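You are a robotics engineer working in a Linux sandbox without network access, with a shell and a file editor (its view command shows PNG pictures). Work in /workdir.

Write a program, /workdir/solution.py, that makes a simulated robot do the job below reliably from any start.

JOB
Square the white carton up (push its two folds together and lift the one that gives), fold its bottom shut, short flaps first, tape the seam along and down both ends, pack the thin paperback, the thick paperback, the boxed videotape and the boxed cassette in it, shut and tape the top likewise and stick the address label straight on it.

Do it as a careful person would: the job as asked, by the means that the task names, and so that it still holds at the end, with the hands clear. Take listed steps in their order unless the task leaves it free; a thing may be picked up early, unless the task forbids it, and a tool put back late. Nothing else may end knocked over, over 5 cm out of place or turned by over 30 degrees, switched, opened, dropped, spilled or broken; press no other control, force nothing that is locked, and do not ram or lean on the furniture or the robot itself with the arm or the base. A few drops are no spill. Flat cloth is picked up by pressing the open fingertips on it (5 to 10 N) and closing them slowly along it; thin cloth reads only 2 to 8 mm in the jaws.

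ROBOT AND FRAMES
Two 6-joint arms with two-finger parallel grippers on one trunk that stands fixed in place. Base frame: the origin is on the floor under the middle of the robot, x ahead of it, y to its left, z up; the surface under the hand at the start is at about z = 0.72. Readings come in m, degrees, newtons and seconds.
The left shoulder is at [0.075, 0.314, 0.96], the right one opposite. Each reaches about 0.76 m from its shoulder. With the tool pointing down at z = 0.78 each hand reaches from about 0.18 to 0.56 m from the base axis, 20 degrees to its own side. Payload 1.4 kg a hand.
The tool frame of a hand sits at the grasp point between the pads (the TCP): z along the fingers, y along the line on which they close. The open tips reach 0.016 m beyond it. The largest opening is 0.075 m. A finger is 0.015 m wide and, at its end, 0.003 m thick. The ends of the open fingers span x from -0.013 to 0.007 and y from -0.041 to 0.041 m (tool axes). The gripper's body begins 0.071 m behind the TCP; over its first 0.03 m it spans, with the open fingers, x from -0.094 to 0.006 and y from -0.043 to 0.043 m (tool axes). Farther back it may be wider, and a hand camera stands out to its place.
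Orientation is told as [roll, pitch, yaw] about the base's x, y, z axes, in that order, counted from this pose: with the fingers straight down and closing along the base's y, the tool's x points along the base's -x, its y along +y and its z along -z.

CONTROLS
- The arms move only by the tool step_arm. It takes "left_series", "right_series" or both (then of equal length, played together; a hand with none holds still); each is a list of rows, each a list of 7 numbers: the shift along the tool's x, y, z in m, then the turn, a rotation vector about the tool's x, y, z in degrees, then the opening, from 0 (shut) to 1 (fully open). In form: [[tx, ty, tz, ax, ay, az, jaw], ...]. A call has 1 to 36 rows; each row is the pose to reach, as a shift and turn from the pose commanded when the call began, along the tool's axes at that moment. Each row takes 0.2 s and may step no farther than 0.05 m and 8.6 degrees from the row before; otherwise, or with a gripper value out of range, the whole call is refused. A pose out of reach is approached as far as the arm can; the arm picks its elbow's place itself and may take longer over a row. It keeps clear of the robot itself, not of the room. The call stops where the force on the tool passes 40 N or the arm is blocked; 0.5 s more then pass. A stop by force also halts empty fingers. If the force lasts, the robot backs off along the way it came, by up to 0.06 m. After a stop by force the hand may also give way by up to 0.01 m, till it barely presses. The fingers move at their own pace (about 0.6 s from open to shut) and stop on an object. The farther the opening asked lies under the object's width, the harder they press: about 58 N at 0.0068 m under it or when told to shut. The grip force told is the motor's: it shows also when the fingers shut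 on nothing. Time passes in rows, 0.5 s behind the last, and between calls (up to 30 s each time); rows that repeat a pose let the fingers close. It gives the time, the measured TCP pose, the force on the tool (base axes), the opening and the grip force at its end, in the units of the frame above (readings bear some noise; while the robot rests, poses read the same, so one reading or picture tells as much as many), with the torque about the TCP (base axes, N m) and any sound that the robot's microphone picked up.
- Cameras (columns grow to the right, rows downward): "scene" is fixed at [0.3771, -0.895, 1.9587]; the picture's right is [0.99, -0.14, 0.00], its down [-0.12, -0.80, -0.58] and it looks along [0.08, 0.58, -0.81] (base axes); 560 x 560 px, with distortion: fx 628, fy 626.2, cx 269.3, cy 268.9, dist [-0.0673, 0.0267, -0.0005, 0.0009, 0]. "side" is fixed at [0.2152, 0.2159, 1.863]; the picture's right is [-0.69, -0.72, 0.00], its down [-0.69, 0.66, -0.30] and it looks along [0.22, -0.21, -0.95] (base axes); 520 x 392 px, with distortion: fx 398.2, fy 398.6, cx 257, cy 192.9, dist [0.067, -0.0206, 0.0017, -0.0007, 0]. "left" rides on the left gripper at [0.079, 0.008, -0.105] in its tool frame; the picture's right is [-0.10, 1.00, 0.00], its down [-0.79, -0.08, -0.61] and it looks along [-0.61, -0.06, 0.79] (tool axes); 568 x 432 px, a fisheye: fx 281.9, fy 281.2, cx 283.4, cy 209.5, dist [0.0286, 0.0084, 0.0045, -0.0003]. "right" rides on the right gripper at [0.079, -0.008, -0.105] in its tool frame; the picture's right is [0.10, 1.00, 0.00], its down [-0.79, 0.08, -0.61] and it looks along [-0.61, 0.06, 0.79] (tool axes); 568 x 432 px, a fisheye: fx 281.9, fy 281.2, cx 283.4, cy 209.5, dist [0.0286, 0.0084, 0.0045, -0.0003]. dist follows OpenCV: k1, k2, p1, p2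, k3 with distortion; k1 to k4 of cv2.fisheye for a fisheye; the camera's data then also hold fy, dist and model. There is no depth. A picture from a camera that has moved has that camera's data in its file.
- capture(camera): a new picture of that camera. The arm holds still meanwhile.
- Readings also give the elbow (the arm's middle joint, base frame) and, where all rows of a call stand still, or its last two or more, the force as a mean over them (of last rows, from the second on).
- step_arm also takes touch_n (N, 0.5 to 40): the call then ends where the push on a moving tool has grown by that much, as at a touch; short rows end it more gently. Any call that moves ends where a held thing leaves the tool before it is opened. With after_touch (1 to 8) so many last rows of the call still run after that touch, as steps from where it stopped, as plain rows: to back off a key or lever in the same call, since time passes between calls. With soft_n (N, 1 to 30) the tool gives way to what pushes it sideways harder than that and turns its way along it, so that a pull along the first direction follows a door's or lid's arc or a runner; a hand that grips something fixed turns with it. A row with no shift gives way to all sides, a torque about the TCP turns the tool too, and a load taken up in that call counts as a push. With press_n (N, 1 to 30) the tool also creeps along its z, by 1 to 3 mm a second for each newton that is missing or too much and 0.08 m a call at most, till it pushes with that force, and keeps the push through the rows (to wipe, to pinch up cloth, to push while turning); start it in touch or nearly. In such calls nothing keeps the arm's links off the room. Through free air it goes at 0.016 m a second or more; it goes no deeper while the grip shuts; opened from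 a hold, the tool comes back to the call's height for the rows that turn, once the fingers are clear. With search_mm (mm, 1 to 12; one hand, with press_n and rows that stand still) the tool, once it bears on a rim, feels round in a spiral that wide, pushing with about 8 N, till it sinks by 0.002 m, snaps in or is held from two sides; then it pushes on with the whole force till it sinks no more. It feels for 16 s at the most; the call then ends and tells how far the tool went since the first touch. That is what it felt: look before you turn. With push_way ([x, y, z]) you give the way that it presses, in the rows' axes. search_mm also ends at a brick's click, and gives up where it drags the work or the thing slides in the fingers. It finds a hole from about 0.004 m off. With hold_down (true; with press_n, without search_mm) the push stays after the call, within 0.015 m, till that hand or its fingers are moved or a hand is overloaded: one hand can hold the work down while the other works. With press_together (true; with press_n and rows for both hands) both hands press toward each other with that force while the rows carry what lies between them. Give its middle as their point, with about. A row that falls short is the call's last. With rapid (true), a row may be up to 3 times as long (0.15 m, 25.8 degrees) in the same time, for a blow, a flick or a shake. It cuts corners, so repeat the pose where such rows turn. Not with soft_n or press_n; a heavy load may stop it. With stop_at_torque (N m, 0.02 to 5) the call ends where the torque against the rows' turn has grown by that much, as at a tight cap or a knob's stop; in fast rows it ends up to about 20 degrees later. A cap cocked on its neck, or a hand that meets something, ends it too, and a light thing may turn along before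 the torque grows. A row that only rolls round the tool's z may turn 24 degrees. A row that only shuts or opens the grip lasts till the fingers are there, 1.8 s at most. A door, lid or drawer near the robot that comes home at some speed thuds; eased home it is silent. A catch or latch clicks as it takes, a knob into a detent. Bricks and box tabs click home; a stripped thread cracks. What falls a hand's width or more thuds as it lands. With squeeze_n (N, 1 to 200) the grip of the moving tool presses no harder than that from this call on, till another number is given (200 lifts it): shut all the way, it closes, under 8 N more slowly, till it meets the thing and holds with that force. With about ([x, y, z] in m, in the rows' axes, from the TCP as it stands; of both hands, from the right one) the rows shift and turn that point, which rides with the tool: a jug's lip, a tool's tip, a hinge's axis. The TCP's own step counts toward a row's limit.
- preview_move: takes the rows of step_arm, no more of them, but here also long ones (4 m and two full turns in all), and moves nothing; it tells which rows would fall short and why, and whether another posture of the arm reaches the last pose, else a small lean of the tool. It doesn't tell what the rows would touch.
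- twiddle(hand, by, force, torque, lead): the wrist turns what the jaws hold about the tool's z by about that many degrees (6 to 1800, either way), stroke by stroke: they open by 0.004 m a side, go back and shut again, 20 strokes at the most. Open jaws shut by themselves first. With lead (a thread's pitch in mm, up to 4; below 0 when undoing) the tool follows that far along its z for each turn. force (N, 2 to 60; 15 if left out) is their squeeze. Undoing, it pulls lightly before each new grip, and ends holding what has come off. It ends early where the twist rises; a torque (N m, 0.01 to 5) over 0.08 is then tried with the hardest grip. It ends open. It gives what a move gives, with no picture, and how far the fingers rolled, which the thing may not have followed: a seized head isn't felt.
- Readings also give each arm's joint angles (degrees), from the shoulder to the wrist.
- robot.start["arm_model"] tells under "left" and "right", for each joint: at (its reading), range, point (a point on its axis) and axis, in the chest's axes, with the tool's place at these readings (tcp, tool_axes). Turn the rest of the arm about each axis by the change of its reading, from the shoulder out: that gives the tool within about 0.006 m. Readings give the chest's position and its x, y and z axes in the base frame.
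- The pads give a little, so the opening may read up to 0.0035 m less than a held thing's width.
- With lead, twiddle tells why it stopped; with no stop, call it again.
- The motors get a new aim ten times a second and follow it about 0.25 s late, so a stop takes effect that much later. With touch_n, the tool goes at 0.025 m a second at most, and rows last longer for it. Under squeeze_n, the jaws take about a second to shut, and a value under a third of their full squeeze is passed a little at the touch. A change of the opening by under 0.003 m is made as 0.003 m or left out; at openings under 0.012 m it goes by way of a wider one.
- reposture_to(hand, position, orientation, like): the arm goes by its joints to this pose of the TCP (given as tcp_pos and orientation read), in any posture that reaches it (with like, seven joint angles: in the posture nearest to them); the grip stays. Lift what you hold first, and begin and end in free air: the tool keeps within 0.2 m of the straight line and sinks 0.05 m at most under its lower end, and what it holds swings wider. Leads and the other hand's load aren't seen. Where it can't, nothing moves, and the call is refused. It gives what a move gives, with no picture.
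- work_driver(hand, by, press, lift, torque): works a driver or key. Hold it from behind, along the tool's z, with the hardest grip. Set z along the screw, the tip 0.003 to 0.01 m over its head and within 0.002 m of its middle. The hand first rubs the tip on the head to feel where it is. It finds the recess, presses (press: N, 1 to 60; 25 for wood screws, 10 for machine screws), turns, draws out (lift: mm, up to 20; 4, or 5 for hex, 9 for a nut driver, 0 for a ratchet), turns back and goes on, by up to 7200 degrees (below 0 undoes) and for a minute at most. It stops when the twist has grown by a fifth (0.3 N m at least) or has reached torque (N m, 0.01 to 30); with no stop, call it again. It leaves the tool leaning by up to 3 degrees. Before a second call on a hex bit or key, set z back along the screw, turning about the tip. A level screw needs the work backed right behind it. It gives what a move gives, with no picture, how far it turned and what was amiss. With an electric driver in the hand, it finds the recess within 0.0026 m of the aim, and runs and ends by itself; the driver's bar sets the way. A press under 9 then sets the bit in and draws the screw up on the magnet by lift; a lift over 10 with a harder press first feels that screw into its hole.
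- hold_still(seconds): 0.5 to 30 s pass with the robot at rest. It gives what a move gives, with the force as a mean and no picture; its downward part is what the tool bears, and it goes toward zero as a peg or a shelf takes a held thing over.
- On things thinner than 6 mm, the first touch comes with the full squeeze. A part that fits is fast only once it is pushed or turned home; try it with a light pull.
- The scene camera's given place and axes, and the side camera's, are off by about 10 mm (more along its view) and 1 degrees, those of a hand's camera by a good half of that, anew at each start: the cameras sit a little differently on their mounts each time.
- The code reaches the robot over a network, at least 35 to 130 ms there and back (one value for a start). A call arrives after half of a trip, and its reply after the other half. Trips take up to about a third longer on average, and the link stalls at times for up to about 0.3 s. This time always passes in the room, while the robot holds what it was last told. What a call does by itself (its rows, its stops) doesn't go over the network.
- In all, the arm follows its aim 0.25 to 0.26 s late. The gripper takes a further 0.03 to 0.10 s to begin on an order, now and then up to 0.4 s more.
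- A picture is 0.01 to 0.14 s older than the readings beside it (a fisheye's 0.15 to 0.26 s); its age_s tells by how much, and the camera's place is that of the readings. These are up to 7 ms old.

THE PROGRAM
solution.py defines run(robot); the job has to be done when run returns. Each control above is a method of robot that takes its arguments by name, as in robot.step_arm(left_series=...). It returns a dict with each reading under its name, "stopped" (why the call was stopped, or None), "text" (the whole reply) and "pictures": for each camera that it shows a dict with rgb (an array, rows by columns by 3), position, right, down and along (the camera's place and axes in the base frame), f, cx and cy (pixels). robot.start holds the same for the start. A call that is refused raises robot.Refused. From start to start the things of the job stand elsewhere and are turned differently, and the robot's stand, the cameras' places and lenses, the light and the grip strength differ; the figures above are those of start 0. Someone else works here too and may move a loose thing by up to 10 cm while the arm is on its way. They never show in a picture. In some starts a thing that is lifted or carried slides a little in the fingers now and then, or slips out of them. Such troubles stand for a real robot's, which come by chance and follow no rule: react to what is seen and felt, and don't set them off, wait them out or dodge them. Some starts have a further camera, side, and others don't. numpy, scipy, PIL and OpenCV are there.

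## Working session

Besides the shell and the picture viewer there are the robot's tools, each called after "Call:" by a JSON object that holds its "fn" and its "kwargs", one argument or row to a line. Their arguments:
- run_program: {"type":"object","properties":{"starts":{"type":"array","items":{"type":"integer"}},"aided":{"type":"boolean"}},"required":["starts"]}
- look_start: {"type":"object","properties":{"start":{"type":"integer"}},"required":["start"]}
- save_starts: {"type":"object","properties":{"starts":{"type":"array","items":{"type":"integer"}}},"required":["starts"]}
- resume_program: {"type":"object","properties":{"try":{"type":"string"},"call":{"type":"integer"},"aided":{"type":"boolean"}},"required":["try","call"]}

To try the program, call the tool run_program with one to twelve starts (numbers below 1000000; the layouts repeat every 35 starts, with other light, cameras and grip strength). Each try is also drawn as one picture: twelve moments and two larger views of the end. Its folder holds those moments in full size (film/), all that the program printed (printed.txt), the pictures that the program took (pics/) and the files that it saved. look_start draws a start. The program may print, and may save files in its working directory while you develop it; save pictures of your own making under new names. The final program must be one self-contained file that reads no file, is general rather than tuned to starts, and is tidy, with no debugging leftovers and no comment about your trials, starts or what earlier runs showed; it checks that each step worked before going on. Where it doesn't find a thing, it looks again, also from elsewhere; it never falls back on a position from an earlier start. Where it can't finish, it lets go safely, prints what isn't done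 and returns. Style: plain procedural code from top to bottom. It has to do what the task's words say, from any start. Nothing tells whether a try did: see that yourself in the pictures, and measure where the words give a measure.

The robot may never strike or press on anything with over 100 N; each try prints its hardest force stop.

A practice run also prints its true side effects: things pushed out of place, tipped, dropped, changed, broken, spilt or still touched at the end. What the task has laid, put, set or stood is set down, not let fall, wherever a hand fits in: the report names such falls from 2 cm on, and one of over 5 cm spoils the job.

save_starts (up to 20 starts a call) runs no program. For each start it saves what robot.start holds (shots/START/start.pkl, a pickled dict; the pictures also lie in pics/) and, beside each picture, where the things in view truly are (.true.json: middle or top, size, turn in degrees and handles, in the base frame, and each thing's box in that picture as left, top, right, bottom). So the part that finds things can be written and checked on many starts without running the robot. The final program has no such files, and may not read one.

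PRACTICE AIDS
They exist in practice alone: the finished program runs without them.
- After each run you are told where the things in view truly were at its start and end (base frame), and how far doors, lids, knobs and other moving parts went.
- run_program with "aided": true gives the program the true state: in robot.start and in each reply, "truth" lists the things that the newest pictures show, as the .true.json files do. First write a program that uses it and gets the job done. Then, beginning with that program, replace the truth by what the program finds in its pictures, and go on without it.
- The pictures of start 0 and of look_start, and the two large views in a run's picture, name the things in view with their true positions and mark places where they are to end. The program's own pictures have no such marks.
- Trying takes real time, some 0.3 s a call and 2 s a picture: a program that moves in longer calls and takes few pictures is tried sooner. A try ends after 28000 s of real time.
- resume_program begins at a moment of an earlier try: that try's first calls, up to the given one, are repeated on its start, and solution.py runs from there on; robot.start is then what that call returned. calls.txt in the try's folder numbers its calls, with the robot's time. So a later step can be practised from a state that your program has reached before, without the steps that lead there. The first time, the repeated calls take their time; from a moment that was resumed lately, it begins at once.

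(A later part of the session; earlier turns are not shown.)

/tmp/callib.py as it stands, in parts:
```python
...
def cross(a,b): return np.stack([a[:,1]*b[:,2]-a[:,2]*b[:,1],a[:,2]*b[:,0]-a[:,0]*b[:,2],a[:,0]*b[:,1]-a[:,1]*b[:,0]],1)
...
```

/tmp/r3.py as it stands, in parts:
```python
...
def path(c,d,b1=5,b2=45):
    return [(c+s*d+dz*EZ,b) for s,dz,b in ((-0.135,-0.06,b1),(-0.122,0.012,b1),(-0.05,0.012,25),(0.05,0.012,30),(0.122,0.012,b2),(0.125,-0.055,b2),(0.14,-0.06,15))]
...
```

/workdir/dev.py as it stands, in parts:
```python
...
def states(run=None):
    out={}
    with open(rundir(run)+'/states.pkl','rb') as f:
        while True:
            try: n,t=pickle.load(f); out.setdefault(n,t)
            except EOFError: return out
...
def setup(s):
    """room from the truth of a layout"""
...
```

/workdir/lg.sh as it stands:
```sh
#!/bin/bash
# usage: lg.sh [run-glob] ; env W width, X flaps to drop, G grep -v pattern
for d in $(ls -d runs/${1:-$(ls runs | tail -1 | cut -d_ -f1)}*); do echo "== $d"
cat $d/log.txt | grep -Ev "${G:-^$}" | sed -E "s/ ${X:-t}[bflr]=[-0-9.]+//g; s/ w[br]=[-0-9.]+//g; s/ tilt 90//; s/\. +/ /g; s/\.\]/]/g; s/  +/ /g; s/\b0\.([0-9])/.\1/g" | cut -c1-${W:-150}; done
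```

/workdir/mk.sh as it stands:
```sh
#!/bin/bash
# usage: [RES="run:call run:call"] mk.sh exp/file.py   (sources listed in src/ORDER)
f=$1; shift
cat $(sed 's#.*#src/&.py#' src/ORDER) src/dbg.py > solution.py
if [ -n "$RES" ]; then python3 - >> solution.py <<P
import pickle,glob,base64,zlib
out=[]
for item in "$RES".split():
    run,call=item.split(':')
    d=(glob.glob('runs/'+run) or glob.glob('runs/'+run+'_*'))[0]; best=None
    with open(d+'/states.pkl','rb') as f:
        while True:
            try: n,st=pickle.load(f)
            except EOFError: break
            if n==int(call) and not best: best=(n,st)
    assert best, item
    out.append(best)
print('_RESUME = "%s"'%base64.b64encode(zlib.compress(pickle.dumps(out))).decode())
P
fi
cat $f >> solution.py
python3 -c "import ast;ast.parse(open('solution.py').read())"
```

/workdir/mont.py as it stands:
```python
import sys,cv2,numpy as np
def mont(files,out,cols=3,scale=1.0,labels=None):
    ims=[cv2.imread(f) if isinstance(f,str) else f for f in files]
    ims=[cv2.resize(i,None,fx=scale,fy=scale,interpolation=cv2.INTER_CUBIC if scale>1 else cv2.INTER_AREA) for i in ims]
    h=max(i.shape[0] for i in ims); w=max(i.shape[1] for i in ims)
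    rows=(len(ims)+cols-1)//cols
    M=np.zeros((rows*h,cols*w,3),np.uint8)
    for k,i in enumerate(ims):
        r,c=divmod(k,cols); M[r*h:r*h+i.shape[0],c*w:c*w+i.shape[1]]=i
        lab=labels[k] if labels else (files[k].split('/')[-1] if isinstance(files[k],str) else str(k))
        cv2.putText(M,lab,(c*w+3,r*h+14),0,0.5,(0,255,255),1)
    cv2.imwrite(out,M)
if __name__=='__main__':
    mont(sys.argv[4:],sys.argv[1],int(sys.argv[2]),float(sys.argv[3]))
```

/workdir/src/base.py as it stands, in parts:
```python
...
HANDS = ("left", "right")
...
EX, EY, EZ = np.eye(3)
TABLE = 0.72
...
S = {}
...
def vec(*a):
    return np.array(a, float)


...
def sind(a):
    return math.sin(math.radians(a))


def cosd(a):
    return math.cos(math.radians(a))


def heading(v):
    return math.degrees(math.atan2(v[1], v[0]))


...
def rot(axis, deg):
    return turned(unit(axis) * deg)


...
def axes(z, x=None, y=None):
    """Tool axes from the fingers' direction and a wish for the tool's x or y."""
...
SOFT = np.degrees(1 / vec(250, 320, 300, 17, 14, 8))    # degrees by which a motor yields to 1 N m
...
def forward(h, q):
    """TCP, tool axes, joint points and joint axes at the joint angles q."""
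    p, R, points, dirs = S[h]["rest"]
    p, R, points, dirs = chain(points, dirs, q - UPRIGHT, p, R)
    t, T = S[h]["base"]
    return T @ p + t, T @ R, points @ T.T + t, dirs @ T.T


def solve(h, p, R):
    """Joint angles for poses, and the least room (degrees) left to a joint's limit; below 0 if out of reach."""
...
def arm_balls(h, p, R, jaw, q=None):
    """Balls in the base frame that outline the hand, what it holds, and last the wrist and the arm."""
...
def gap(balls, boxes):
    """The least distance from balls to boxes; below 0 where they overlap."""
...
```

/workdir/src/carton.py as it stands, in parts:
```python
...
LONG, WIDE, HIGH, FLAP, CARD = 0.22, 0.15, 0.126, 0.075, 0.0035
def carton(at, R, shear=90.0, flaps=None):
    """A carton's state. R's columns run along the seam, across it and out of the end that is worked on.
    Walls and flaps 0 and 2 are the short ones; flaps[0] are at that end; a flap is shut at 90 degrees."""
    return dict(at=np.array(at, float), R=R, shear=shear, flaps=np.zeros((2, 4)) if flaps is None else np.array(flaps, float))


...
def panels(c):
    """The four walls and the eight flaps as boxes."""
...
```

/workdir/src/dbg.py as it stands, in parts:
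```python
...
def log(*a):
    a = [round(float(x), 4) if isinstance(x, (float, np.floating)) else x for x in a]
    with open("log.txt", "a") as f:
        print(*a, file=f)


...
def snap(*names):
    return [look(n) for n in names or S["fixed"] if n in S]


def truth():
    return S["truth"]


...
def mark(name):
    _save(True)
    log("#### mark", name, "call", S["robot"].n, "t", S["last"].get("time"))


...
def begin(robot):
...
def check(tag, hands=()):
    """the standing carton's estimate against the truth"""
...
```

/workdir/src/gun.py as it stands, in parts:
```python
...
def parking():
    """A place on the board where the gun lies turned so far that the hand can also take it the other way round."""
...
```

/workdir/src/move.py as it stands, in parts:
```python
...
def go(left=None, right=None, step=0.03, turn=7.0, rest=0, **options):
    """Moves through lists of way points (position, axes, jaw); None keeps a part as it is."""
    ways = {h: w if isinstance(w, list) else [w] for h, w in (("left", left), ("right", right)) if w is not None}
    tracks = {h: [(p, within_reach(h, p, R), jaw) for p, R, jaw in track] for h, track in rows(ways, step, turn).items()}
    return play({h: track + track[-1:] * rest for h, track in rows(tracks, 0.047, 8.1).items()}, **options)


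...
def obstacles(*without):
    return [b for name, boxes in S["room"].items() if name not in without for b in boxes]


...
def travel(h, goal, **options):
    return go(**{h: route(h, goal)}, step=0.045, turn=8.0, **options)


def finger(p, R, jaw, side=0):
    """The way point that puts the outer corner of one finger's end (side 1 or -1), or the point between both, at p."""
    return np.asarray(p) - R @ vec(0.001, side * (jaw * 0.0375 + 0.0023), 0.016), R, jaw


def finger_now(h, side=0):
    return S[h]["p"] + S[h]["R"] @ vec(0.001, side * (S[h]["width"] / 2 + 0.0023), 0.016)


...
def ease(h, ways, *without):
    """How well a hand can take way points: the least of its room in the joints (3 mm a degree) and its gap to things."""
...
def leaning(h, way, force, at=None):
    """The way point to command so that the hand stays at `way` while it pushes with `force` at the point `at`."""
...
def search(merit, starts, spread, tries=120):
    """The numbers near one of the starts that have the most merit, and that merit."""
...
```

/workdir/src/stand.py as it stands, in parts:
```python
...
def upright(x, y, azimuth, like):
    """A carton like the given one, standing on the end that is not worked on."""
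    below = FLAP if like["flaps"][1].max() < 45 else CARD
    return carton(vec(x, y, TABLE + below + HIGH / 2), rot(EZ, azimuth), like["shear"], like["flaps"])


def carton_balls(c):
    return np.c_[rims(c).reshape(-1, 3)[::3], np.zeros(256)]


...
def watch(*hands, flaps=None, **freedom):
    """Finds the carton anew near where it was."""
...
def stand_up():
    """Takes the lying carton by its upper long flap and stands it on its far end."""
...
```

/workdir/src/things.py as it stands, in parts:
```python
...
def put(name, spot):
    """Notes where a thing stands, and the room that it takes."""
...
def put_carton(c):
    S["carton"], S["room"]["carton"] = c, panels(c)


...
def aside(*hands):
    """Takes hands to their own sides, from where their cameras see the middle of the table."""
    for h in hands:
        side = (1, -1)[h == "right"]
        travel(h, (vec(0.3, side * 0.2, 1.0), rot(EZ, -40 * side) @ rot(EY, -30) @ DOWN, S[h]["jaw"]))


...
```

Call:
{"fn": "resume_program", "kwargs": {
  "try": "068_start9",
  "call": 240,
  "aided": true
}}

```text
start 9: the program ran to its end; ended at 435 s after 50 calls; force stops 0; side effects: none; picture: runs/071_start9/film.png
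truly, at the start (base frame, m): white carton middle [0.495, 0.045, 0.722], turned -90.0 degrees; thin paperback middle [0.639, 0.417, 0.782], turned -132.0 degrees; white carton inside top [0.437, 0.045, 0.798], turned -90.0 degrees; thick paperback middle [0.601, 0.375, 0.783], turned -132.0 degrees; boxed videotape middle [0.561, 0.331, 0.78], turned -132.0 degrees; boxed cassette middle [0.525, 0.292, 0.763], turned -132.0 degrees; address label middle [0.445, -0.448, 0.803], turned -90.0 degrees; white carton back bottom flap middle [0.393, -0.105, 0.731], turned to 0.0 degrees (shut 90.0, open 0.0); white carton front bottom flap middle [0.393, 0.045, 0.722], turned to 0.0 degrees (shut 90.0, open 0.0); white carton left bottom flap middle [0.397, 0.08, 0.728], turned to 0.0 degrees (shut 90.0, open 0.0); white carton back wall middle [0.494, -0.105, 0.731], turned to 178.0 degrees (shut 90.0, open 0.0); white carton left wall middle [0.495, 0.08, 0.728], turned to 2.0 degrees (shut 90.0, open 0.0); white carton back top flap middle [0.596, -0.105, 0.731], turned to 0.0 degrees (shut 90.0, open 0.0); white carton front top flap middle [0.596, 0.045, 0.722], turned to 0.0 degrees (shut 90.0, open 0.0); white carton left top flap middle [0.592, 0.08, 0.728], turned to 0.0 degrees (shut 90.0, open 0.0); blue tape gun middle [0.508, -0.306, 0.757], turned 2.0 degrees
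truly, at the end (base frame, m): white carton middle [0.39, -0.104, 0.859], turned -41.0 degrees; thin paperback middle [0.639, 0.417, 0.782], turned -132.0 degrees; white carton inside top [0.441, -0.047, 0.916], turned -41.0 degrees; thick paperback middle [0.601, 0.375, 0.783], turned -132.0 degrees; boxed videotape middle [0.561, 0.331, 0.78], turned -132.0 degrees; boxed cassette middle [0.525, 0.292, 0.763], turned -132.0 degrees; address label middle [0.445, -0.448, 0.803], turned -90.0 degrees; white carton right wall middle [0.525, -0.12, 0.859], turned to 89.8 degrees (shut 90.0, open 0.0); white carton left wall middle [0.356, 0.027, 0.859], turned to 89.8 degrees (shut 90.0, open 0.0); white carton right bottom flap middle [0.496, -0.095, 0.918], turned to 89.8 degrees (shut 90.0, open 0.0); white carton left bottom flap middle [0.385, 0.002, 0.918], turned to 89.8 degrees (shut 90.0, open 0.0); white carton left top flap middle [0.356, 0.027, 0.762], turned to -0.3 degrees (shut 90.0, open 0.0); white carton right top flap middle [0.525, -0.12, 0.762], turned to -0.0 degrees (shut 90.0, open 0.0); white carton front bottom flap middle [0.415, -0.076, 0.922], turned to 90.1 degrees (shut 90.0, open 0.0); white carton back bottom flap middle [0.466, -0.017, 0.922], turned to 90.1 degrees (shut 90.0, open 0.0); white carton back wall middle [0.491, 0.011, 0.859], turned to 90.2 degrees (shut 90.0, open 0.0)
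truly, parts that move: white carton back bottom flap turns from 90 (shut) to 0 (open) degrees: 0 at the start, 0 to 90.3 on the way, 90.1 at the end; white carton front bottom flap turns from 90 (shut) to 0 (open) degrees: 0 at the start, 0 to 90.2 on the way, 90.1 at the end; white carton left bottom flap turns from 90 (shut) to 0 (open) degrees: 0 at the start, 0 to 90 on the way, 89.8 at the end; white carton back wall turns from 90 (shut) to 0 (open) degrees: 178 at the start, 90.2 to 178 on the way, 90.2 at the end; white carton left wall turns from 90 (shut) to 0 (open) degrees: 2 at the start, 2 to 89.9 on the way, 89.8 at the end; white carton back top flap turns from 90 (shut) to 0 (open) degrees: 0 at the start, -1.1 to 0 on the way, -1.1 at the end; white carton front top flap turns from 90 (shut) to 0 (open) degrees: 0 at the start, 0 to 1.7 on the way, 1.7 at the end; white carton left top flap turns from 90 (shut) to 0 (open) degrees: 0 at the start, -0.3 to 0 on the way, -0.3 at the end
```

```bash
cd /workdir && G='^ *G |find' W=250 ./lg.sh | sed 's/array//g'
```

```text
== runs/071_start9
--
sq 403.9 [.388, -.103, .86] -43.0 90 [([118., -3., -1]), ([-118., -3., -8])] [([12., -2., 4]), ([-10., -1., -3])]
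(.015,) 405.0 [.386, -.102, .869] -44.0 90 [([120., -3., 7]), ([-118., -2., 7])] [([ 6., -0., -5]), ([-11., -2., -5])]
(.025,) 406.1 [.385, -.102, .879] -44.0 90 [([120., -4., 18]), ([-117., -3., 17])] [([ 8., -0., -5]), ([-11., -2., -6])]
(.035,) 407.1 [.385, -.102, .888] -44.0 90 [([120., -4., 26]), ([-117., -3., 27])] [([ 8., -0., -6]), ([-11., -4., -4])]
(.045,) 408.2 [.385, -.103, .897] -44.0 90 [([119., -2., 36]), ([-118., -2., 37])] [([ 8., -1., -5]), ([-11., -3., -4])]
--
sq 414.1 [.393, -.099, .859] -42.0 90 [([119., -3., -4]), ([-118., -2., -8])] [([11., -1., 1]), ([-10., -1., -2])]
(.015,) 415.2 [.391, -.099, .871] -43.0 90 [([120., -4., 7]), ([-118., -3., 8])] [([ 8., 0., -5]), ([-11., -3., -5])]
(.015, 0, -4) 416.4 [.383, -.092, .859] -48.0 90 [([123., -12., 6]), ([-113., 8., 7])] [([ 5., 2., -3]), ([-11., -2., -4])]
(.015, 0, -8) 417.4 [.374, -.092, .859] -52.0 90 [([124., -23., 5]), ([-110., 16., 5])] [([7., 0., 0]), ([-9., -2., -4])]
(.015, 0, 0) 418.7 [.39, -.107, .863] -42.0 91 [([116., -1., 9]), ([-122., -8., 13])] [([12., -3., 1]), ([-6., 2., 3])]
--
sq 424.4 [.397, -.102, .859] -39.0 90 [([116., -1., -3]), ([-119., -4., -6])] [([13., -1., 4]), ([-6., 4., 2])]
(.018,) 425.4 [.395, -.1, .873] -40.0 90 [([117., -3., 12]), ([-118., -6., 9])] [([ 8., -1., -4]), ([-11., -3., -4])]
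(.018, 2) 426.3 [.391, -.102, .859] -41.0 90 [([120., -5., 13]), ([-117., -4., 12])] [([ 7., 0., -5]), ([-10., -1., -3])]
(.018, 4) 427.3 [.391, -.102, .86] -41.0 90 [([120., -5., 13]), ([-118., -2., 13])] [([ 9., -1., -4]), ([-8., -1., -3])]
(.02, 7) 428.4 [.391, -.102, .859] -40.0 90 [([121., -6., 14]), ([-116., -1., 12])] [([ 6., 2., -3]), ([-8., -2., -3])]
(.025, 10) 429.7 [.39, -.102, .859] -41.0 90 [([120., -5., 20]), ([-115., 1., 17])] [([ 9., 1., -4]), ([-10., -1., -4])]
(.03, 15) 430.8 [.391, -.102, .859] -41.0 90 [([120., -4., 25]), ([-118., 1., 23])] [([ 8., -1., -4]), ([-10., -1., -3])]
(.018, 0) 432.7 [.389, -.104, .859] -41.0 90 [([119., -1., 11]), ([-119., -4., 9])] [([ 9., -1., 2]), ([-8., 1., 2])]
```

```bash
cd /workdir && cat > /tmp/a.py <<'E'
exec(open('dev.py').read())
for run,ns in (('068_start9',(244,245,248,251)),('071_start9',(244,246,252,259,261,263,265,273,275,277,283))):
  T=states(run)
  for n in ns:
    if n not in T: continue
    S.update(T[n]); out=f"{run[:3]} {n} t={S['last']['time']}"
    for h in HANDS:
        m=S[h]; tau=m['lag']/SOFT; _,_,P,D=forward(h,m['q']); J=np.cross(D,finger_now(h)-P); w=1/vec(1.5,1.5,1.5,0.2,0.2,0.2)
        F=np.linalg.lstsq(J*w[:,None],tau*w,rcond=None)[0]
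        out+=f" | {h[0]} lag {np.round(m['lag'],1)} F {np.round(F@T[244]['carton']['R'] if run[2]=='1' else F,1)}"
    print(out)
E
python3 /tmp/a.py | sed -E 's/ +/ /g'; sed -n '/^def slide_flat/,/^def push_folds/p' src/square.py
```

```text
068 244 t=403.4 | l lag [ 0.4 0.1 -0.1 0.6 0. 0. ] F [-4.9 0.2 0.5] | r lag [-0.1 -0.3 -0.6 1. 0.2 0.1] F [ 0.6 -1.1 0.5]
068 245 t=405.6 | l lag [ 0.1 -0.3 -0.3 -2.4 -3.8 0.4] F [ 3.2 -5.8 -0.1] | r lag [ 0.7 0.2 -0.2 0.5 -5.1 -0.5] F [-6.4 4.3 -0.1]
068 248 t=409.2 | l lag [ 0.4 0. -0.1 -2.3 -5.5 0.1] F [ 0.1 -8.9 0.1] | r lag [ 0.6 -0.1 -0. 2.5 -3.7 1.7] F [-4.6 3.6 0.7]
068 251 t=412.9 | l lag [ 0.5 0.2 -0.4 -0.4 -5.1 0.5] F [-0.7 -7.8 0.7] | r lag [ 0.4 0.5 -0.7 -0.1 -5. 1.6] F [-0.1 8.5 -0.1]
071 244 t=403.9 | l lag [-0. 0. -0.4 -2.5 -3.9 0.7] F [-9. -0.5 -1.6] | r lag [ 0.6 -0. -0.1 1.1 -5.1 -0.6] F [ 7. 2.1 -0. ]
071 246 t=405.0 | l lag [-0.1 -0.7 -0.4 -2.5 -3.9 0.1] F [-7.3 1.6 0.4] | r lag [ 0.6 -0. -0.4 1.6 -5.2 -0.6] F [ 7.1 2.2 -0.6]
071 252 t=408.2 | l lag [-0.1 -0.8 -0.3 -3. -3.7 0. ] F [-7.1 1.9 1.3] | r lag [ 0.6 0. -0.3 1.1 -5.1 -0.6] F [ 7. 2.1 -0.1]
071 259 t=414.1 | l lag [ 0.1 -0.3 -0.4 -2.5 -3.6 0.1] F [-7.2 1. -0.2] | r lag [ 0.7 -0.2 0.1 0.7 -4.8 -0.6] F [7.3 1.2 0.8]
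071 261 t=415.2 | l lag [ 0.1 -0.6 -0.5 -2.3 -3.5 -0. ] F [-5.6 2.7 1.1] | r lag [ 0.6 -0.1 0.1 1.1 -4.9 -0.6] F [ 6.7 2.2 -0.2]
071 263 t=416.4 | l lag [-0.3 -0.7 0. -4.8 -5.5 -0.4] F [-12.7 -0. 0.5] | r lag [ 0.5 -0.1 0.1 -0.1 -3.7 -0.1] F [5.2 1.1 1.6]
071 265 t=417.4 | l lag [-0. -0.5 -0.3 -4.8 -5.8 -0.3] F [-11.5 1.9 0.9] | r lag [ 0.4 -0.1 -0. -0.7 -3.8 0.3] F [4.5 1.5 2.9]
071 273 t=424.4 | l lag [ 0. -0.2 -0.1 -2.7 -3.3 0.3] F [-6.8 0.9 -0. ] | r lag [ 0.7 0.2 -0.2 0.9 -5.5 -1. ] F [ 7.4 2.8 -0.5]
071 275 t=425.4 | l lag [ 0.2 -0.5 -0.2 -2.7 -3.1 -0. ] F [-5. 3.1 1.5] | r lag [ 0.5 -0.6 0.2 2.6 -5.5 -1.7] F [ 6.3 4.4 -1.5]
071 277 t=426.3 | l lag [ 0.1 -0.6 -0.4 -2.5 -3.9 0.9] F [-6.2 2.7 0.2] | r lag [ 0.5 -0.1 -0.3 4.5 -4.9 -2.8] F [ 6.7 5.3 -5. ]
071 283 t=429.7 | l lag [ 0. -0.5 -0.5 -3. -3.3 0.9] F [-6. 2.6 0.5] | r lag [ 0.6 -0.1 -0.8 5.3 -2.8 -2.3] F [ 8.1 5.7 -3. ]
def slide_flat(to):
    """Drags the flat carton toward a place with a fingertip of each hand pressed on it."""
    at, yaw = flat_spot()
    part = min(1.0, 55 / (abs(to[1] - yaw) + 1e-6))
    to, turn = at + part * (to[0] - at), part * (to[1] - yaw)
    paths = {}
    for h, side in zip(HANDS, (1, -1)):
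        def ways(x):
            return [finger(at + t * (to - at) + rot(EZ, (t - 0.5) * turn) @ vec(x[0], side * x[1], 0.01),
                           rot(EZ, heading(at + side * 0.1 * EY - S[h]["shoulder"])) @ rot(EY, -x[2]) @ DOWN, 0.0) for t in np.linspace(0, 1, 5)]
        paths[h] = ways(max(((0, y, tilt) for tilt in (15, 25, 35) for y in (0.1, 0.085)),
                            key=lambda x: min(ease(h, ways(x), "table", "carton"), 0.02)))
        travel(h, moved(paths[h][0], 0.05 * EZ))
    if flat_has_moved():
        return
    drag = {h: 3 * (path[-1][0] - path[0][0]) / (np.linalg.norm(path[-1][0] - path[0][0]) + 0.003) - 4 * EZ for h, path in paths.items()}
    go(**{h: [moved(path[0], 0.01 * EZ), leaning(h, path[0], -4 * EZ)] for h, path in paths.items()}, step=0.015, rest=1)
    goals = {h: finger_now(h) + path[-1][0] - path[0][0] for h, path in paths.items()}
    go(**{h: [leaning(h, way, drag[h]) for way in path[1:]] for h, path in paths.items()}, step=0.012, rest=1)
    for _ in range(2):
        lack = {h: (goals[h] - finger_now(h)) * vec(1, 1, 0) for h in HANDS}
        go(**{h: (S[h]["aim"][0] + np.clip(lack[h], -0.015, 0.015),) for h in HANDS}, step=0.008, rest=1)
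    go(**{h: [(S[h]["p"], S[h]["R"]), (S[h]["p"] + 0.05 * EZ,)] for h in HANDS}, step=0.02)
    log("   slid to", to, yaw + turn)
    find_flat(to, yaw + turn)


def push_folds(at, yaw, pitches, heights):
```

```bash
cd /workdir && cat > exp/t1.py <<'E'

def run(robot):
    begin(robot)
    def posed(lift=0, tip=0, yaw=0, shift=(0, 0, 0)):
        c = S["carton"]
        return carton(c["at"] + lift * EZ + shift, rot(EZ, yaw) @ rot(c["R"][:, 0], tip) @ c["R"])
    def grip(h, x, now, clear=0.0, force=0.0):
        side = (1, -1)[h == "right"]
        d, m, u = now["R"].T
        R = axes(-side * sind(x[0]) * d - cosd(x[0]) * (cosd(x[1]) * u + sind(x[1]) * m), x=-x[2] * side * d) @ rot(EZ, x[4])
        return leaning(h, finger(now["at"] + side * (LONG / 2 + CARD + 0.003 + clear) * d - 0.005 * u, R, x[3]), -side * force * d)
    X = dict(left=(51, 62, -1, 0.8, 0), right=(31, 88, 1, 0.8, 0))
    both = lambda *steps: {h: [grip(h, X[h], *step) for step in steps] for h in HANDS}
    def z(tag):
        snap("side"); t = truth()["white carton"]; F = []
        for h in HANDS:
            m = S[h]; _, _, P, D = forward(h, m['q']); w = 1 / vec(1.5, 1.5, 1.5, 0.2, 0.2, 0.2)
            F.append(np.round(np.linalg.lstsq(np.cross(D, finger_now(h) - P) * w[:, None], m['lag'] / SOFT * w, rcond=None)[0] @ S["carton"]["R"], 1))
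        log(tag, t["centre"][2], t["yaw"], t["tilt"], [np.round(1000 * (finger_now(h) - S["carton"]["at"]) @ S["carton"]["R"]) for h in HANDS], F)
    for h, ways in both((posed(), 0.04)).items():
        travel(h, ways[0])
    go(**both((posed(), 0.012)), step=0.015)
    go(**both((posed(),), (posed(), 0, 5)), step=0.006, rest=2)
    shift = (vec(0.42, 0, 0) - S["carton"]["at"]) * vec(1, 1, 0)
    go(**both(*[(posed(0, 0, -46 * t, shift * t), 0, 5) for t in np.linspace(0, 1, 5)]), step=0.012)
    put_carton(posed(0, 0, -46, shift))
    go(**both((posed(),), (posed(), 0.04)))
    watch(shift=0.03); check("yawed")
    for x in ((30, 70, 1, 0.8, 0), (50, 70, 1, 0.8, 0), (50, 70, -1, 0.8, 0), (70, 70, 1, 0.8, 0), (70, 70, -1, 0.8, 0), (55, 70, 1, 0.0, 0), (45, 70, 1, 0.0, 90)):
        X.update(left=x, right=x[:4] + (-x[4],))
        rooms = [round(float(solve(h, *w[0][:2])[1])) for h, w in both((posed(),)).items()]
        log("--", x, rooms)
        if min(rooms) < 3:
            continue
        for h, ways in both((posed(), 0.05)).items():
            travel(h, ways[0])
        go(**both((posed(), 0.012)), step=0.015)
        go(**both((posed(),), (posed(), 0, 7)), step=0.006, rest=2); z("sq")
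        go(**both((posed(-0.025), 0, 7)), step=0.006); z("down")
        go(**both((posed(-0.025),), (posed(-0.025), 0.05)), step=0.015)
        watch()
E
RES="068_start9:240" ./mk.sh exp/t1.py && V=1 python3 dry.py | tail -12
```

```text
sq 0.859 -44.0 90 [array([112.,   5.,  -4.]), array([-112.,    5.,   -4.])] [array([0., 0., 0.]), array([0., 0., 0.])]
down 0.859 -44.0 90 [array([112.,   5., -29.]), array([-111.,    5.,  -29.])] [array([0., 0., 0.]), array([0., 0., 0.])]
-- (70, 70, -1, 0.8, 0) [-5, 6]
-- (55, 70, 1, 0.0, 0) [5, 15]
sq 0.859 -44.0 90 [array([109.,   9.,  -3.]), array([-109.,    9.,   -2.])] [array([0., 0., 0.]), array([0., 0., 0.])]
down 0.859 -44.0 90 [array([110.,   9., -28.]), array([-109.,    9.,  -27.])] [array([0., 0., 0.]), array([0., 0., 0.])]
-- (45, 70, 1, 0.0, 90) [13, 21]
sq 0.859 -44.0 90 [array([102.,  11.,   1.]), array([-102.,   12.,    1.])] [array([0., 0., 0.]), array([0., 0., 0.])]
down 0.859 -44.0 90 [array([102.,  11., -25.]), array([-101.,   11.,  -24.])] [array([0., 0., 0.]), array([0., 0., 0.])]
    r room 14 gun 3
    l room 4 boxed cassette 162
dry 0: calls 31 pictures 18 sim 457s cpu 1s done ['found', 'square', 'stood', 'short', 'long', 'gun', 'taped']
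```

Call:
{"fn": "resume_program", "kwargs": {
  "try": "068_start9",
  "call": 240,
  "aided": true
}}

```text
start 9: the program ran to its end; ended at 445 s after 29 calls; force stops 0; side effects: none; picture: runs/072_start9/film.png
truly, at the start (base frame, m): white carton middle [0.495, 0.045, 0.722], turned -90.0 degrees; thin paperback middle [0.639, 0.417, 0.782], turned -132.0 degrees; white carton inside top [0.437, 0.045, 0.798], turned -90.0 degrees; thick paperback middle [0.601, 0.375, 0.783], turned -132.0 degrees; boxed videotape middle [0.561, 0.331, 0.78], turned -132.0 degrees; boxed cassette middle [0.525, 0.292, 0.763], turned -132.0 degrees; address label middle [0.445, -0.448, 0.803], turned -90.0 degrees; white carton back bottom flap middle [0.393, -0.105, 0.731], turned to 0.0 degrees (shut 90.0, open 0.0); white carton front bottom flap middle [0.393, 0.045, 0.722], turned to 0.0 degrees (shut 90.0, open 0.0); white carton left bottom flap middle [0.397, 0.08, 0.728], turned to 0.0 degrees (shut 90.0, open 0.0); white carton back wall middle [0.494, -0.105, 0.731], turned to 178.0 degrees (shut 90.0, open 0.0); white carton left wall middle [0.495, 0.08, 0.728], turned to 2.0 degrees (shut 90.0, open 0.0); white carton back top flap middle [0.596, -0.105, 0.731], turned to 0.0 degrees (shut 90.0, open 0.0); white carton front top flap middle [0.596, 0.045, 0.722], turned to 0.0 degrees (shut 90.0, open 0.0); white carton left top flap middle [0.592, 0.08, 0.728], turned to 0.0 degrees (shut 90.0, open 0.0); blue tape gun middle [0.508, -0.306, 0.757], turned 2.0 degrees
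truly, at the end (base frame, m): white carton middle [0.332, -0.005, 0.859], turned -87.0 degrees; thin paperback middle [0.639, 0.417, 0.782], turned -132.0 degrees; white carton inside top [0.409, -0.002, 0.916], turned -87.0 degrees; thick paperback middle [0.601, 0.375, 0.783], turned -132.0 degrees; boxed videotape middle [0.561, 0.331, 0.78], turned -132.0 degrees; boxed cassette middle [0.525, 0.292, 0.763], turned -132.0 degrees; address label middle [0.445, -0.448, 0.803], turned -90.0 degrees; white carton right wall middle [0.414, -0.113, 0.859], turned to 89.8 degrees (shut 90.0, open 0.0); white carton left wall middle [0.404, 0.11, 0.859], turned to 89.8 degrees (shut 90.0, open 0.0); white carton left top flap middle [0.404, 0.11, 0.762], turned to -0.3 degrees (shut 90.0, open 0.0); white carton right top flap middle [0.414, -0.113, 0.762], turned to -0.0 degrees (shut 90.0, open 0.0); white carton right bottom flap middle [0.413, -0.075, 0.918], turned to 89.9 degrees (shut 90.0, open 0.0); white carton left bottom flap middle [0.406, 0.072, 0.918], turned to 89.9 degrees (shut 90.0, open 0.0); blue tape gun middle [0.358, -0.344, 0.757], turned 47.0 degrees; white carton front bottom flap middle [0.37, -0.003, 0.922], turned to 90.2 degrees (shut 90.0, open 0.0); white carton front top flap middle [0.332, -0.005, 0.758], turned to -1.1 degrees (shut 90.0, open 0.0)
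truly, parts that move: white carton back bottom flap turns from 90 (shut) to 0 (open) degrees: 0 at the start, 0 to 90.3 on the way, 90.2 at the end; white carton front bottom flap turns from 90 (shut) to 0 (open) degrees: 0 at the start, 0 to 90.2 on the way, 90.2 at the end; white carton left bottom flap turns from 90 (shut) to 0 (open) degrees: 0 at the start, 0 to 90 on the way, 89.9 at the end; white carton back wall turns from 90 (shut) to 0 (open) degrees: 178 at the start, 90.2 to 178 on the way, 90.2 at the end; white carton left wall turns from 90 (shut) to 0 (open) degrees: 2 at the start, 2 to 89.9 on the way, 89.8 at the end; white carton back top flap turns from 90 (shut) to 0 (open) degrees: 0 at the start, -1.1 to 0 on the way, -1.1 at the end; white carton front top flap turns from 90 (shut) to 0 (open) degrees: 0 at the start, -1.1 to 1.7 on the way, -1.1 at the end; white carton left top flap turns from 90 (shut) to 0 (open) degrees: 0 at the start, -0.3 to 0 on the way, -0.3 at the end
```

```bash
cd /workdir && G='^ *G |find' W=250 ./lg.sh | sed 's/array//g'
```

```text
== runs/072_start9
 [yawed] t=408.1 n=248 at [404 3 857] az 93.2 sh 90 fl [ 3 0 6 10] seen .68 | err [ 0 -1 -2] .4 | f90 l90 l90 r90
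-- (30, 70, 1, .8, 0) [-10, 6]
-- (50, 70, 1, .8, 0) [-5, 14]
-- (50, 70, -1, .8, 0) [-16, 2]
-- (70, 70, 1, .8, 0) [3, 18]
sq .859 -88.0 90 [([116., 3., -5]), ([-113., 5., -4])] [([-6.6, -.8, .3]), ([ 2.9, -.2, -.2])]
down .859 -87.0 90 [([114., 5., -24]), ([-114., 8., -21])] [([-3.8, -.1, -4.5]), ([ 5.6, -.7, -4 ])]
-- (70, 70, -1, .8, 0) [-16, 10]
-- (55, 70, 1, .0, 0) [-4, 17]
-- (45, 70, 1, .0, 90) [8, 20]
sq .859 -87.0 90 [([114., 2., -6]), ([-113., 5., -7])] [([-5.3, .5, 1.1]), ([ 6.8, -.7, .5])]
down .859 -87.0 90 [([114., -10., -9]), ([-114., -9., -9])] [([-11.6, -3.6, -7.9]), ([10.3, -1.8, -7.1])]
```

```bash
cd /workdir && cat > /tmp/a.py <<'E'
exec(open('dev.py').read())
log=print
T=states('068_start9'); S.update(T[240])
def posed(s,x0,x1,az,lift=0.012):
    c=upright(x0,-0.0,az,S['carton'])
    R=rot(c['R'][:,0],90*s)@c['R']
    at=c['at']+vec(x1-x0,0,0)*s
    at[2]=TABLE+lift-R[2]@vec(0,-WIDE/2-CARD,-HIGH/2-FLAP)
    return carton(at,R,90,c['flaps'])
def grip(h,x,now,roll,jaw,clear=0.0):
    k=1 if h=='left' else -1; d,m,u=now['R'].T
    w=-cosd(x[1])*u-sind(x[1])*m; n=-k*d
    R=axes(sind(x[0])*n+cosd(x[0])*w,x=n)@rot(EZ,k*roll)
    return finger(now['at']+k*(LONG/2+CARD+0.002+clear)*d,R,jaw)
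for x0,x1 in ((0.42,0.45),(0.46,0.46)):
  P=[posed(s,x0,x1,90) for s in (0,0.25,0.5,0.75,1)]
  for h in HANDS:
    for roll,jaw,lo,hi in ((0,0.8,68,85),(180,0.8,68,85),(90,0,38,70),(-90,0,38,70)):
        def merit(x):
            if not lo<x[0]<hi: return -1
            own=gap(arm_balls(h,*grip(h,x,P[0],roll,jaw,0.02)),panels(P[0]))
            return min(ease(h,[grip(h,x,p,roll,jaw) for p in P],'carton'),own*2,0.04)
        x,m=search(merit,[(t,p) for t in (lo+1,hi-1,(lo+hi)/2) for p in (20,40,60,80,100,120)],(5,8),50)
        print(x0,h,roll,np.round(x),round(m,3),[round(float(solve(h,*grip(h,x,p,roll,jaw)[:2])[1])) for p in P])
E
time python3 /tmp/a.py
```

```text
0.42 left 0 [83.  8.] -0.0 [5, 5, 5, 0, -21]
0.42 left 180 [68. 67.] 0.026 [8, 24, 22, 20, 18]
0.42 left 90 [42. 71.] 0.038 [18, 37, 51, 47, 20]
0.42 left -90 [38. 16.] -0.044 [-44, -46, -50, -54, -63]
0.42 right 0 [78. 36.] -0.0 [12, 12, 12, 12, 0]
0.42 right 180 [80. 78.] -0.001 [-1, 13, 12, 11, 10]
0.42 right 90 [45. 70.] 0.038 [21, 39, 50, 43, 13]
0.42 right -90 [38. 14.] -0.044 [-44, -46, -49, -25, -75]
0.46 left 0 [85. 98.] -0.001 [-1, 3, 3, 3, 3]
0.46 left 180 [69. 71.] 0.03 [9, 23, 21, 19, 17]
0.46 left 90 [45. 74.] 0.038 [19, 42, 47, 44, 23]
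0.46 left -90 [38. 14.] -0.046 [-46, -48, -51, -32, -76]
0.46 right 0 [77. 98.] -0.0 [0, 13, 13, 13, 13]
0.46 right 180 [85. 24.] -0.0 [6, 5, 5, 0, -38]
0.46 right 90 [54. 65.] 0.018 [37, 40, 38, 35, 6]
0.46 right -90 [38. 14.] -0.046 [-46, -47, -50, -39, -84]
real	0m2.927s
user	0m3.002s
sys	0m0.074s
```

```bash
cd /workdir && cat > src/turn.py <<'E'


# ---------------------------------------------------------------- turning the carton over

def end_grip(h, x, c, clear=0.0, force=0.0):
    """A hand at the middle of an end wall; x tells how it is toed in, pitched, rolled and opened."""
    side = (1, -1)[h == "right"]
    d, m, u = c["R"].T
    R = axes(-side * sind(x[0]) * d - cosd(x[0]) * (cosd(x[1]) * u + sind(x[1]) * m), x=d) @ rot(EZ, x[2])
    return leaning(h, finger(c["at"] + side * (LONG / 2 + CARD + 0.003 + clear) * d - 0.008 * u, R, x[3]), -side * force * d)


def carry_between(path, wishes, force):
    """Takes the carton between both hands and leads it through a list of states."""
    def merit(h, x):
        ways = [end_grip(h, x, c) for c in path[::2]] + [end_grip(h, x, c, 0.04) for c in (path[0], path[-1])]
        own = gap(arm_balls(h, *end_grip(h, x, path[0], 0.02)), panels(path[0]))
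        return min(ease(h, ways, "carton"), 2 * own, 0.03) - 2e-4 * np.abs(x - wishes[h]).sum()
    grips = {h: search(lambda x: merit(h, x), [wishes[h]], (4, 8, 0, 0), 24) for h in HANDS}
    log("   between", grips)

    def both(*steps):
        return {h: [end_grip(h, grips[h][0], *step) for step in steps] for h in HANDS}
    for h, ways in both((path[0], 0.04)).items():
        travel(h, ways[0])
    go(**both((path[0], 0.008)), step=0.015, rest=1)
    go(**both((path[0],), (path[0], 0, force)), step=0.006, rest=1)
    snap(); check("squeezed", HANDS)
    for part in (path[1:4], path[4:7], path[7:]):
        if part:
            go(**both(*[(c, 0, force) for c in part]), step=0.015, turn=5)
            S["carton"] = part[-1]; snap(); check("on", HANDS); log(truth()["white carton"])
    go(**both((path[-1],), (path[-1], 0.04)), step=0.012)
    put_carton(path[-1])


def lay_down():
    """Lays the standing carton on its side, with the open end toward the robot."""
    c = S["carton"]

    def tipped(s, lift=0.014, goal=(0.45, 0, 90)):
        R = rot(EZ, (goal[2] - heading(c["R"][:, 0])) * s) @ rot(c["R"][:, 0], 90 * s) @ c["R"]
        at = c["at"] + (vec(*goal) - c["at"]) * s
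        at[2] = TABLE + lift - R[2] @ vec(0, -WIDE / 2 - CARD, -HIGH / 2 - FLAP)
        return carton(at, R, 90, c["flaps"])
    carry_between([c] + [tipped(s) for s in np.linspace(0, 1, 9)] + [tipped(1, -0.003)], dict(left=(45, 72, -90, 0), right=(45, 72, -90, 0)), 7)
    end = tipped(1, 0)
    put_carton(carton(end["at"], end["R"] * vec(-1, 1, -1), 90, c["flaps"][::-1]))
    aside(*HANDS)
    watch(*HANDS, shift=0.03, turn=10)
    check("lying")
E
cat > exp/t1.py <<'E'

def run(robot):
    begin(robot)
    S["carton"]["flaps"] = vec([90] * 4, [0] * 4)
    lay_down()
    mark("laid")
    stand_up()
    mark("turned")
E
RES="072_start9:248" ./mk.sh exp/t1.py && V=1 python3 dry.py | grep -v "^{" | tail -12
```

```text
   between {'left': (array([ 28.9516,  68.1784, -90.    ,   0.    ]), np.float64(0.02072796578672001)), 'right': (array([ 25.8554,  74.0782, -90.    ,   0.    ]), np.float64(0.02571056530232923))}
#### mark laid call 258 t 442.1
   stand [ 0.0279 36.0931 28.5078] 0.023807845696292334 [ 0.455  -0.025   0.7865] 132.0 0.03448014103829507
   width 0.003
#### mark turned call 264 t 458.3
dry 0: calls 16 pictures 16 sim 458s cpu 2s done ['found', 'square', 'stood', 'short', 'long', 'gun', 'taped']
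```

```bash
cd /workdir && sed -i 's/2 \* own, 0.03) - 2e-4/2 * own, 0.02) - 4e-4/' src/turn.py && RES="072_start9:248" ./mk.sh exp/t1.py && V=1 python3 dry.py | grep -v "^{" | head -1
```

```text
   between {'left': (array([ 30.8079,  70.6129, -90.    ,   0.    ]), np.float64(0.013768282055721785)), 'right': (array([ 35.5212,  72.0023, -90.    ,   0.    ]), np.float64(0.016207583719905327))}
```

Call:
{"fn": "resume_program", "kwargs": {
  "try": "072_start9",
  "call": 248,
  "aided": true
}}

```text
start 9: the program ran to its end; ended at 469 s after 32 calls; force stops 0; side effects: none; picture: runs/073_start9/film.png
truly, at the start (base frame, m): white carton middle [0.495, 0.045, 0.722], turned -90.0 degrees; thin paperback middle [0.639, 0.417, 0.782], turned -132.0 degrees; white carton inside top [0.437, 0.045, 0.798], turned -90.0 degrees; thick paperback middle [0.601, 0.375, 0.783], turned -132.0 degrees; boxed videotape middle [0.561, 0.331, 0.78], turned -132.0 degrees; boxed cassette middle [0.525, 0.292, 0.763], turned -132.0 degrees; address label middle [0.445, -0.448, 0.803], turned -90.0 degrees; white carton back bottom flap middle [0.393, -0.105, 0.731], turned to 0.0 degrees (shut 90.0, open 0.0); white carton front bottom flap middle [0.393, 0.045, 0.722], turned to 0.0 degrees (shut 90.0, open 0.0); white carton left bottom flap middle [0.397, 0.08, 0.728], turned to 0.0 degrees (shut 90.0, open 0.0); white carton back wall middle [0.494, -0.105, 0.731], turned to 178.0 degrees (shut 90.0, open 0.0); white carton left wall middle [0.495, 0.08, 0.728], turned to 2.0 degrees (shut 90.0, open 0.0); white carton back top flap middle [0.596, -0.105, 0.731], turned to 0.0 degrees (shut 90.0, open 0.0); white carton front top flap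 middle [0.596, 0.045, 0.722], turned to 0.0 degrees (shut 90.0, open 0.0); white carton left top flap middle [0.592, 0.08, 0.728], turned to 0.0 degrees (shut 90.0, open 0.0); blue tape gun middle [0.508, -0.306, 0.757], turned 2.0 degrees
truly, at the end (base frame, m): white carton middle [0.517, 0.012, 0.785], turned -49.0 degrees; thin paperback middle [0.639, 0.417, 0.782], turned -132.0 degrees; white carton inside top [0.459, -0.038, 0.728], turned -49.0 degrees; thick paperback middle [0.601, 0.375, 0.783], turned -132.0 degrees; boxed videotape middle [0.561, 0.331, 0.78], turned -132.0 degrees; boxed cassette middle [0.525, 0.292, 0.763], turned -132.0 degrees; address label middle [0.445, -0.448, 0.803], turned -90.0 degrees; white carton back top flap middle [0.401, -0.088, 0.886], turned to 1.1 degrees (shut 90.0, open 0.0); white carton left top flap middle [0.386, 0.047, 0.882], turned to -0.3 degrees (shut 90.0, open 0.0); white carton back wall middle [0.401, -0.088, 0.785], turned to 90.2 degrees (shut 90.0, open 0.0); blue tape gun middle [0.36, -0.312, 0.757], turned 48.0 degrees; white carton left wall middle [0.386, 0.047, 0.785], turned to 89.8 degrees (shut 90.0, open 0.0); white carton right top flap middle [0.532, -0.123, 0.882], turned to -0.0 degrees (shut 90.0, open 0.0); white carton front top flap middle [0.516, 0.011, 0.886], turned to 1.5 degrees (shut 90.0, open 0.0); white carton right wall middle [0.532, -0.123, 0.785], turned to 89.8 degrees (shut 90.0, open 0.0); white carton back bottom flap middle [0.43, -0.064, 0.722], turned to 90.1 degrees (shut 90.0, open 0.0)
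truly, parts that move: white carton back bottom flap turns from 90 (shut) to 0 (open) degrees: 0 at the start, 0 to 90.3 on the way, 90.1 at the end; white carton front bottom flap turns from 90 (shut) to 0 (open) degrees: 0 at the start, 0 to 90.2 on the way, 90.1 at the end; white carton left bottom flap turns from 90 (shut) to 0 (open) degrees: 0 at the start, 0 to 90 on the way, 89.9 at the end; white carton back wall turns from 90 (shut) to 0 (open) degrees: 178 at the start, 90.2 to 178 on the way, 90.2 at the end; white carton left wall turns from 90 (shut) to 0 (open) degrees: 2 at the start, 2 to 89.9 on the way, 89.8 at the end; white carton back top flap turns from 90 (shut) to 0 (open) degrees: 0 at the start, -1.1 to 1.3 on the way, 1.1 at the end; white carton front top flap turns from 90 (shut) to 0 (open) degrees: 0 at the start, -8.5 to 1.7 on the way, 1.5 at the end; white carton left top flap turns from 90 (shut) to 0 (open) degrees: 0 at the start, -0.3 to 0 on the way, -0.3 at the end
```

```bash
cd /workdir && G='^ *G |find' W=200 ./lg.sh | sed 's/array//g'
```

```text
== runs/073_start9
 between {'left': (([ 30.8079, 70.6129, -90 , 0 ]), np.float64(.013768282055721785)), 'right': (([ 35.5212, 72.0023, -90 , 0 ]), np.float64(.016207583719905327))}
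 [squeezed] t=426.8 n=254 at [404 3 857] az 93.2 sh 90 fl [90 90 90 90] seen .68 | err [ 0 -0 -2] .4 | b90 f90 l90 l90 r90
 l tip [115 0 -71] err [17 -7 -8] rerr [-0 -4 5] F [ 7 2 -1] w .0
 r tip [-114 3 -71] err [-15 -7 -6] rerr [-0 3 -5] F [-6 1 -3] w .0
 [on] t=429.2 n=257 at [416 2 891] az 92.4 sh 90 fl [90 90 90 90] seen .00 | err [-0 1 -3] -.4 tilt 112 | b90 f90 l90 l90 r90
 l tip [116 -2 -69] err [ 18 -11 -6] rerr [-2 -3 6] F [ 4 -2 -5] w .0
 r tip [-115 -2 -70] err [-16 -12 -4] rerr [-2 2 -5] F [-5 0 -3] w .0
{'name': 'white carton', 'centre': [.345, -.005, .923], 'size': [.22, .126, .004], 'yaw': -88.0, 'tilt': 112, 'foot_top_z': [.863, .982], 'fresh': True}
 [on] t=431.8 n=260 at [433 1 876] az 91.2 sh 90 fl [90 90 90 90] seen .00 | err [-2 -0 -2] .4 tilt 145 | b90 f90 l90 l90 r90
 l tip [116 -3 -67] err [ 17 -12 -0] rerr [-2 -2 6] F [ 5 1 -5] w .0
 r tip [-114 -1 -69] err [-15 -11 -1] rerr [-2 2 -5] F [-6 2 -5] w .0
{'name': 'white carton', 'centre': [.39, -.003, .941], 'size': [.22, .126, .004], 'yaw': -90.0, 'tilt': 145, 'foot_top_z': [.903, .979], 'fresh': True}
 [on] t=434.7 n=263 at [450 0 796] az 90.0 sh 90 fl [90 90 90 90] seen .00 | err [ 1 -2 -1] 1.2 tilt 180 | b90 f90 l90 l90
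 l tip [114 4 -68] err [16 -5 1] rerr [-1 -1 5] F [ 8 4 -7] w .0
 r tip [-115 2 -73] err [-16 -7 -3] rerr [-1 1 -6] F [-7 3 2] w .0
{'name': 'white carton', 'centre': [.449, -.007, .875], 'size': [.22, .126, .004], 'yaw': -92.0, 'tilt': 180, 'foot_top_z': [.874, .877], 'fresh': True}
 [lying] t=444.8 n=270 at [449 1 800] az -91.2 sh 90 fl [0 2 0 0] seen .77 | err [-1 2 2] .0 tilt 180 | b90 f90 l90
#### mark laid call 270 t 444.8
 stand [ .0205 34.4684 28.1466] .0229 [ .455 -.025 .7865] 132.0 .0347
 width .0083
 [stood] t=469.0 n=280 at [462 -32 786] az 130.9 sh 89 fl [1 5 4 2] seen .87 | err [-3 -1 1] -.9 | b90 l90
#### mark turned call 280 t 469.0
```

```bash
cd /workdir && cat > /tmp/a.py <<'E'
exec(open('dev.py').read())
log=lambda *a:None
for s in (9,0,3,8,10,22,25,26,31):
  setup(s); put('gun',parking())
  for X,Y,az in ((0.442,-0.044,136),(0.46,-0.05,130)):
    c=carton(vec(X,Y,0.858),rot(EZ,az),90,[[90]*4,[0]*4])
    def tipped(s, lift=0.014, goal=(0.45, 0, 90)):
        R = rot(EZ, (goal[2] - heading(c["R"][:, 0])) * min(1,1.6*s)) @ rot(c["R"][:, 0], 90 * s) @ c["R"]
        at = c["at"] + (vec(*goal) - c["at"]) * s
        at[2] = TABLE + lift - R[2] @ vec(0, -WIDE / 2 - CARD, -HIGH / 2 - FLAP)
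        return carton(at, R, 90, c["flaps"])
    path=[c]+[tipped(t) for t in (0.25,0.5,0.75,1)]
    out=f"{s} {az}"
    for h in HANDS:
        def merit(x):
            if x[0]<27: return -1
            ways = [end_grip(h, x, c) for c in path] + [end_grip(h, x, c, 0.03) for c in (path[0], path[-1])]
            own = gap(arm_balls(h, *end_grip(h, x, path[0], 0.02)), panels(path[0]))
            return min(ease(h, ways, "carton"), 2 * own, 0.04)
        x,m=search(merit,[(t,p,-90,0) for t in (30,45) for p in (50,70,90)],(4,8,0,0),40)
        out+=f" | {h[0]} {np.round(x[:2])} {m:.3f} {[round(float(solve(h,*end_grip(h,x,p)[:2])[1])) for p in path]}"
    print(out, round(min(gap(carton_balls(p),obstacles('table','carton')) for p in path),3))
E
time python3 /tmp/a.py
```

```text
9 136 | l [32. 75.] 0.038 [15, 31, 51, 49, 20] | r [28. 67.] 0.009 [24, 47, 54, 34, 3] 0.037
9 130 | l [32. 77.] 0.038 [22, 32, 52, 52, 25] | r [28. 67.] 0.009 [27, 49, 54, 34, 3] 0.029
0 136 | l [32. 75.] 0.038 [15, 31, 51, 49, 20] | r [35. 84.] 0.021 [8, 33, 53, 57, 37] 0.077
0 130 | l [32. 77.] 0.038 [22, 32, 52, 52, 25] | r [47. 77.] 0.022 [6, 24, 38, 42, 33] 0.077
3 136 | l [28. 88.] 0.001 [2, 28, 41, 66, 39] | r [32. 77.] 0.038 [15, 39, 57, 51, 25] 0.024
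3 130 | l [28. 88.] 0.001 [7, 29, 44, 65, 39] | r [45. 70.] 0.038 [12, 29, 41, 44, 20] 0.024
8 136 | l [32. 75.] 0.038 [15, 31, 51, 49, 20] | r [28. 67.] 0.009 [24, 47, 54, 34, 3] 0.001
8 130 | l [32. 77.] 0.038 [22, 32, 52, 52, 25] | r [28. 67.] 0.011 [27, 48, 54, 34, 4] -0.005
10 136 | l [27. 77.] 0.033 [11, 34, 52, 49, 21] | r [35. 84.] 0.019 [8, 32, 52, 56, 37] 0.061
10 130 | l [27. 80.] 0.036 [15, 34, 51, 54, 27] | r [45. 65.] 0.026 [15, 31, 42, 37, 12] 0.058
22 136 | l [29. 83.] 0.018 [7, 29, 45, 59, 33] | r [44. 66.] 0.022 [15, 31, 43, 39, 13] 0.049
22 130 | l [27. 86.] 0.021 [12, 31, 46, 62, 36] | r [48. 73.] 0.025 [10, 26, 38, 41, 25] 0.046
25 136 | l [27. 81.] 0.019 [7, 32, 47, 56, 29] | r [32. 77.] 0.038 [15, 39, 57, 51, 25] 0.019
25 130 | l [27. 87.] 0.019 [11, 30, 44, 64, 39] | r [45. 70.] 0.038 [12, 29, 41, 44, 20] 0.019
26 136 | l [32. 75.] 0.038 [15, 31, 51, 49, 20] | r [29. 67.] 0.010 [23, 46, 53, 35, 4] 0.054
26 130 | l [30. 77.] 0.038 [20, 34, 53, 51, 24] | r [48. 75.] 0.025 [8, 25, 38, 41, 29] 0.051
31 136 | l [27. 76.] 0.035 [11, 35, 52, 49, 21] | r [28. 67.] 0.009 [24, 47, 54, 34, 3] 0.036
31 130 | l [27. 81.] 0.037 [15, 33, 51, 55, 28] | r [47. 80.] 0.011 [5, 23, 38, 42, 37] 0.027
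real	0m16.704s
user	0m16.529s
sys	0m0.093s
```

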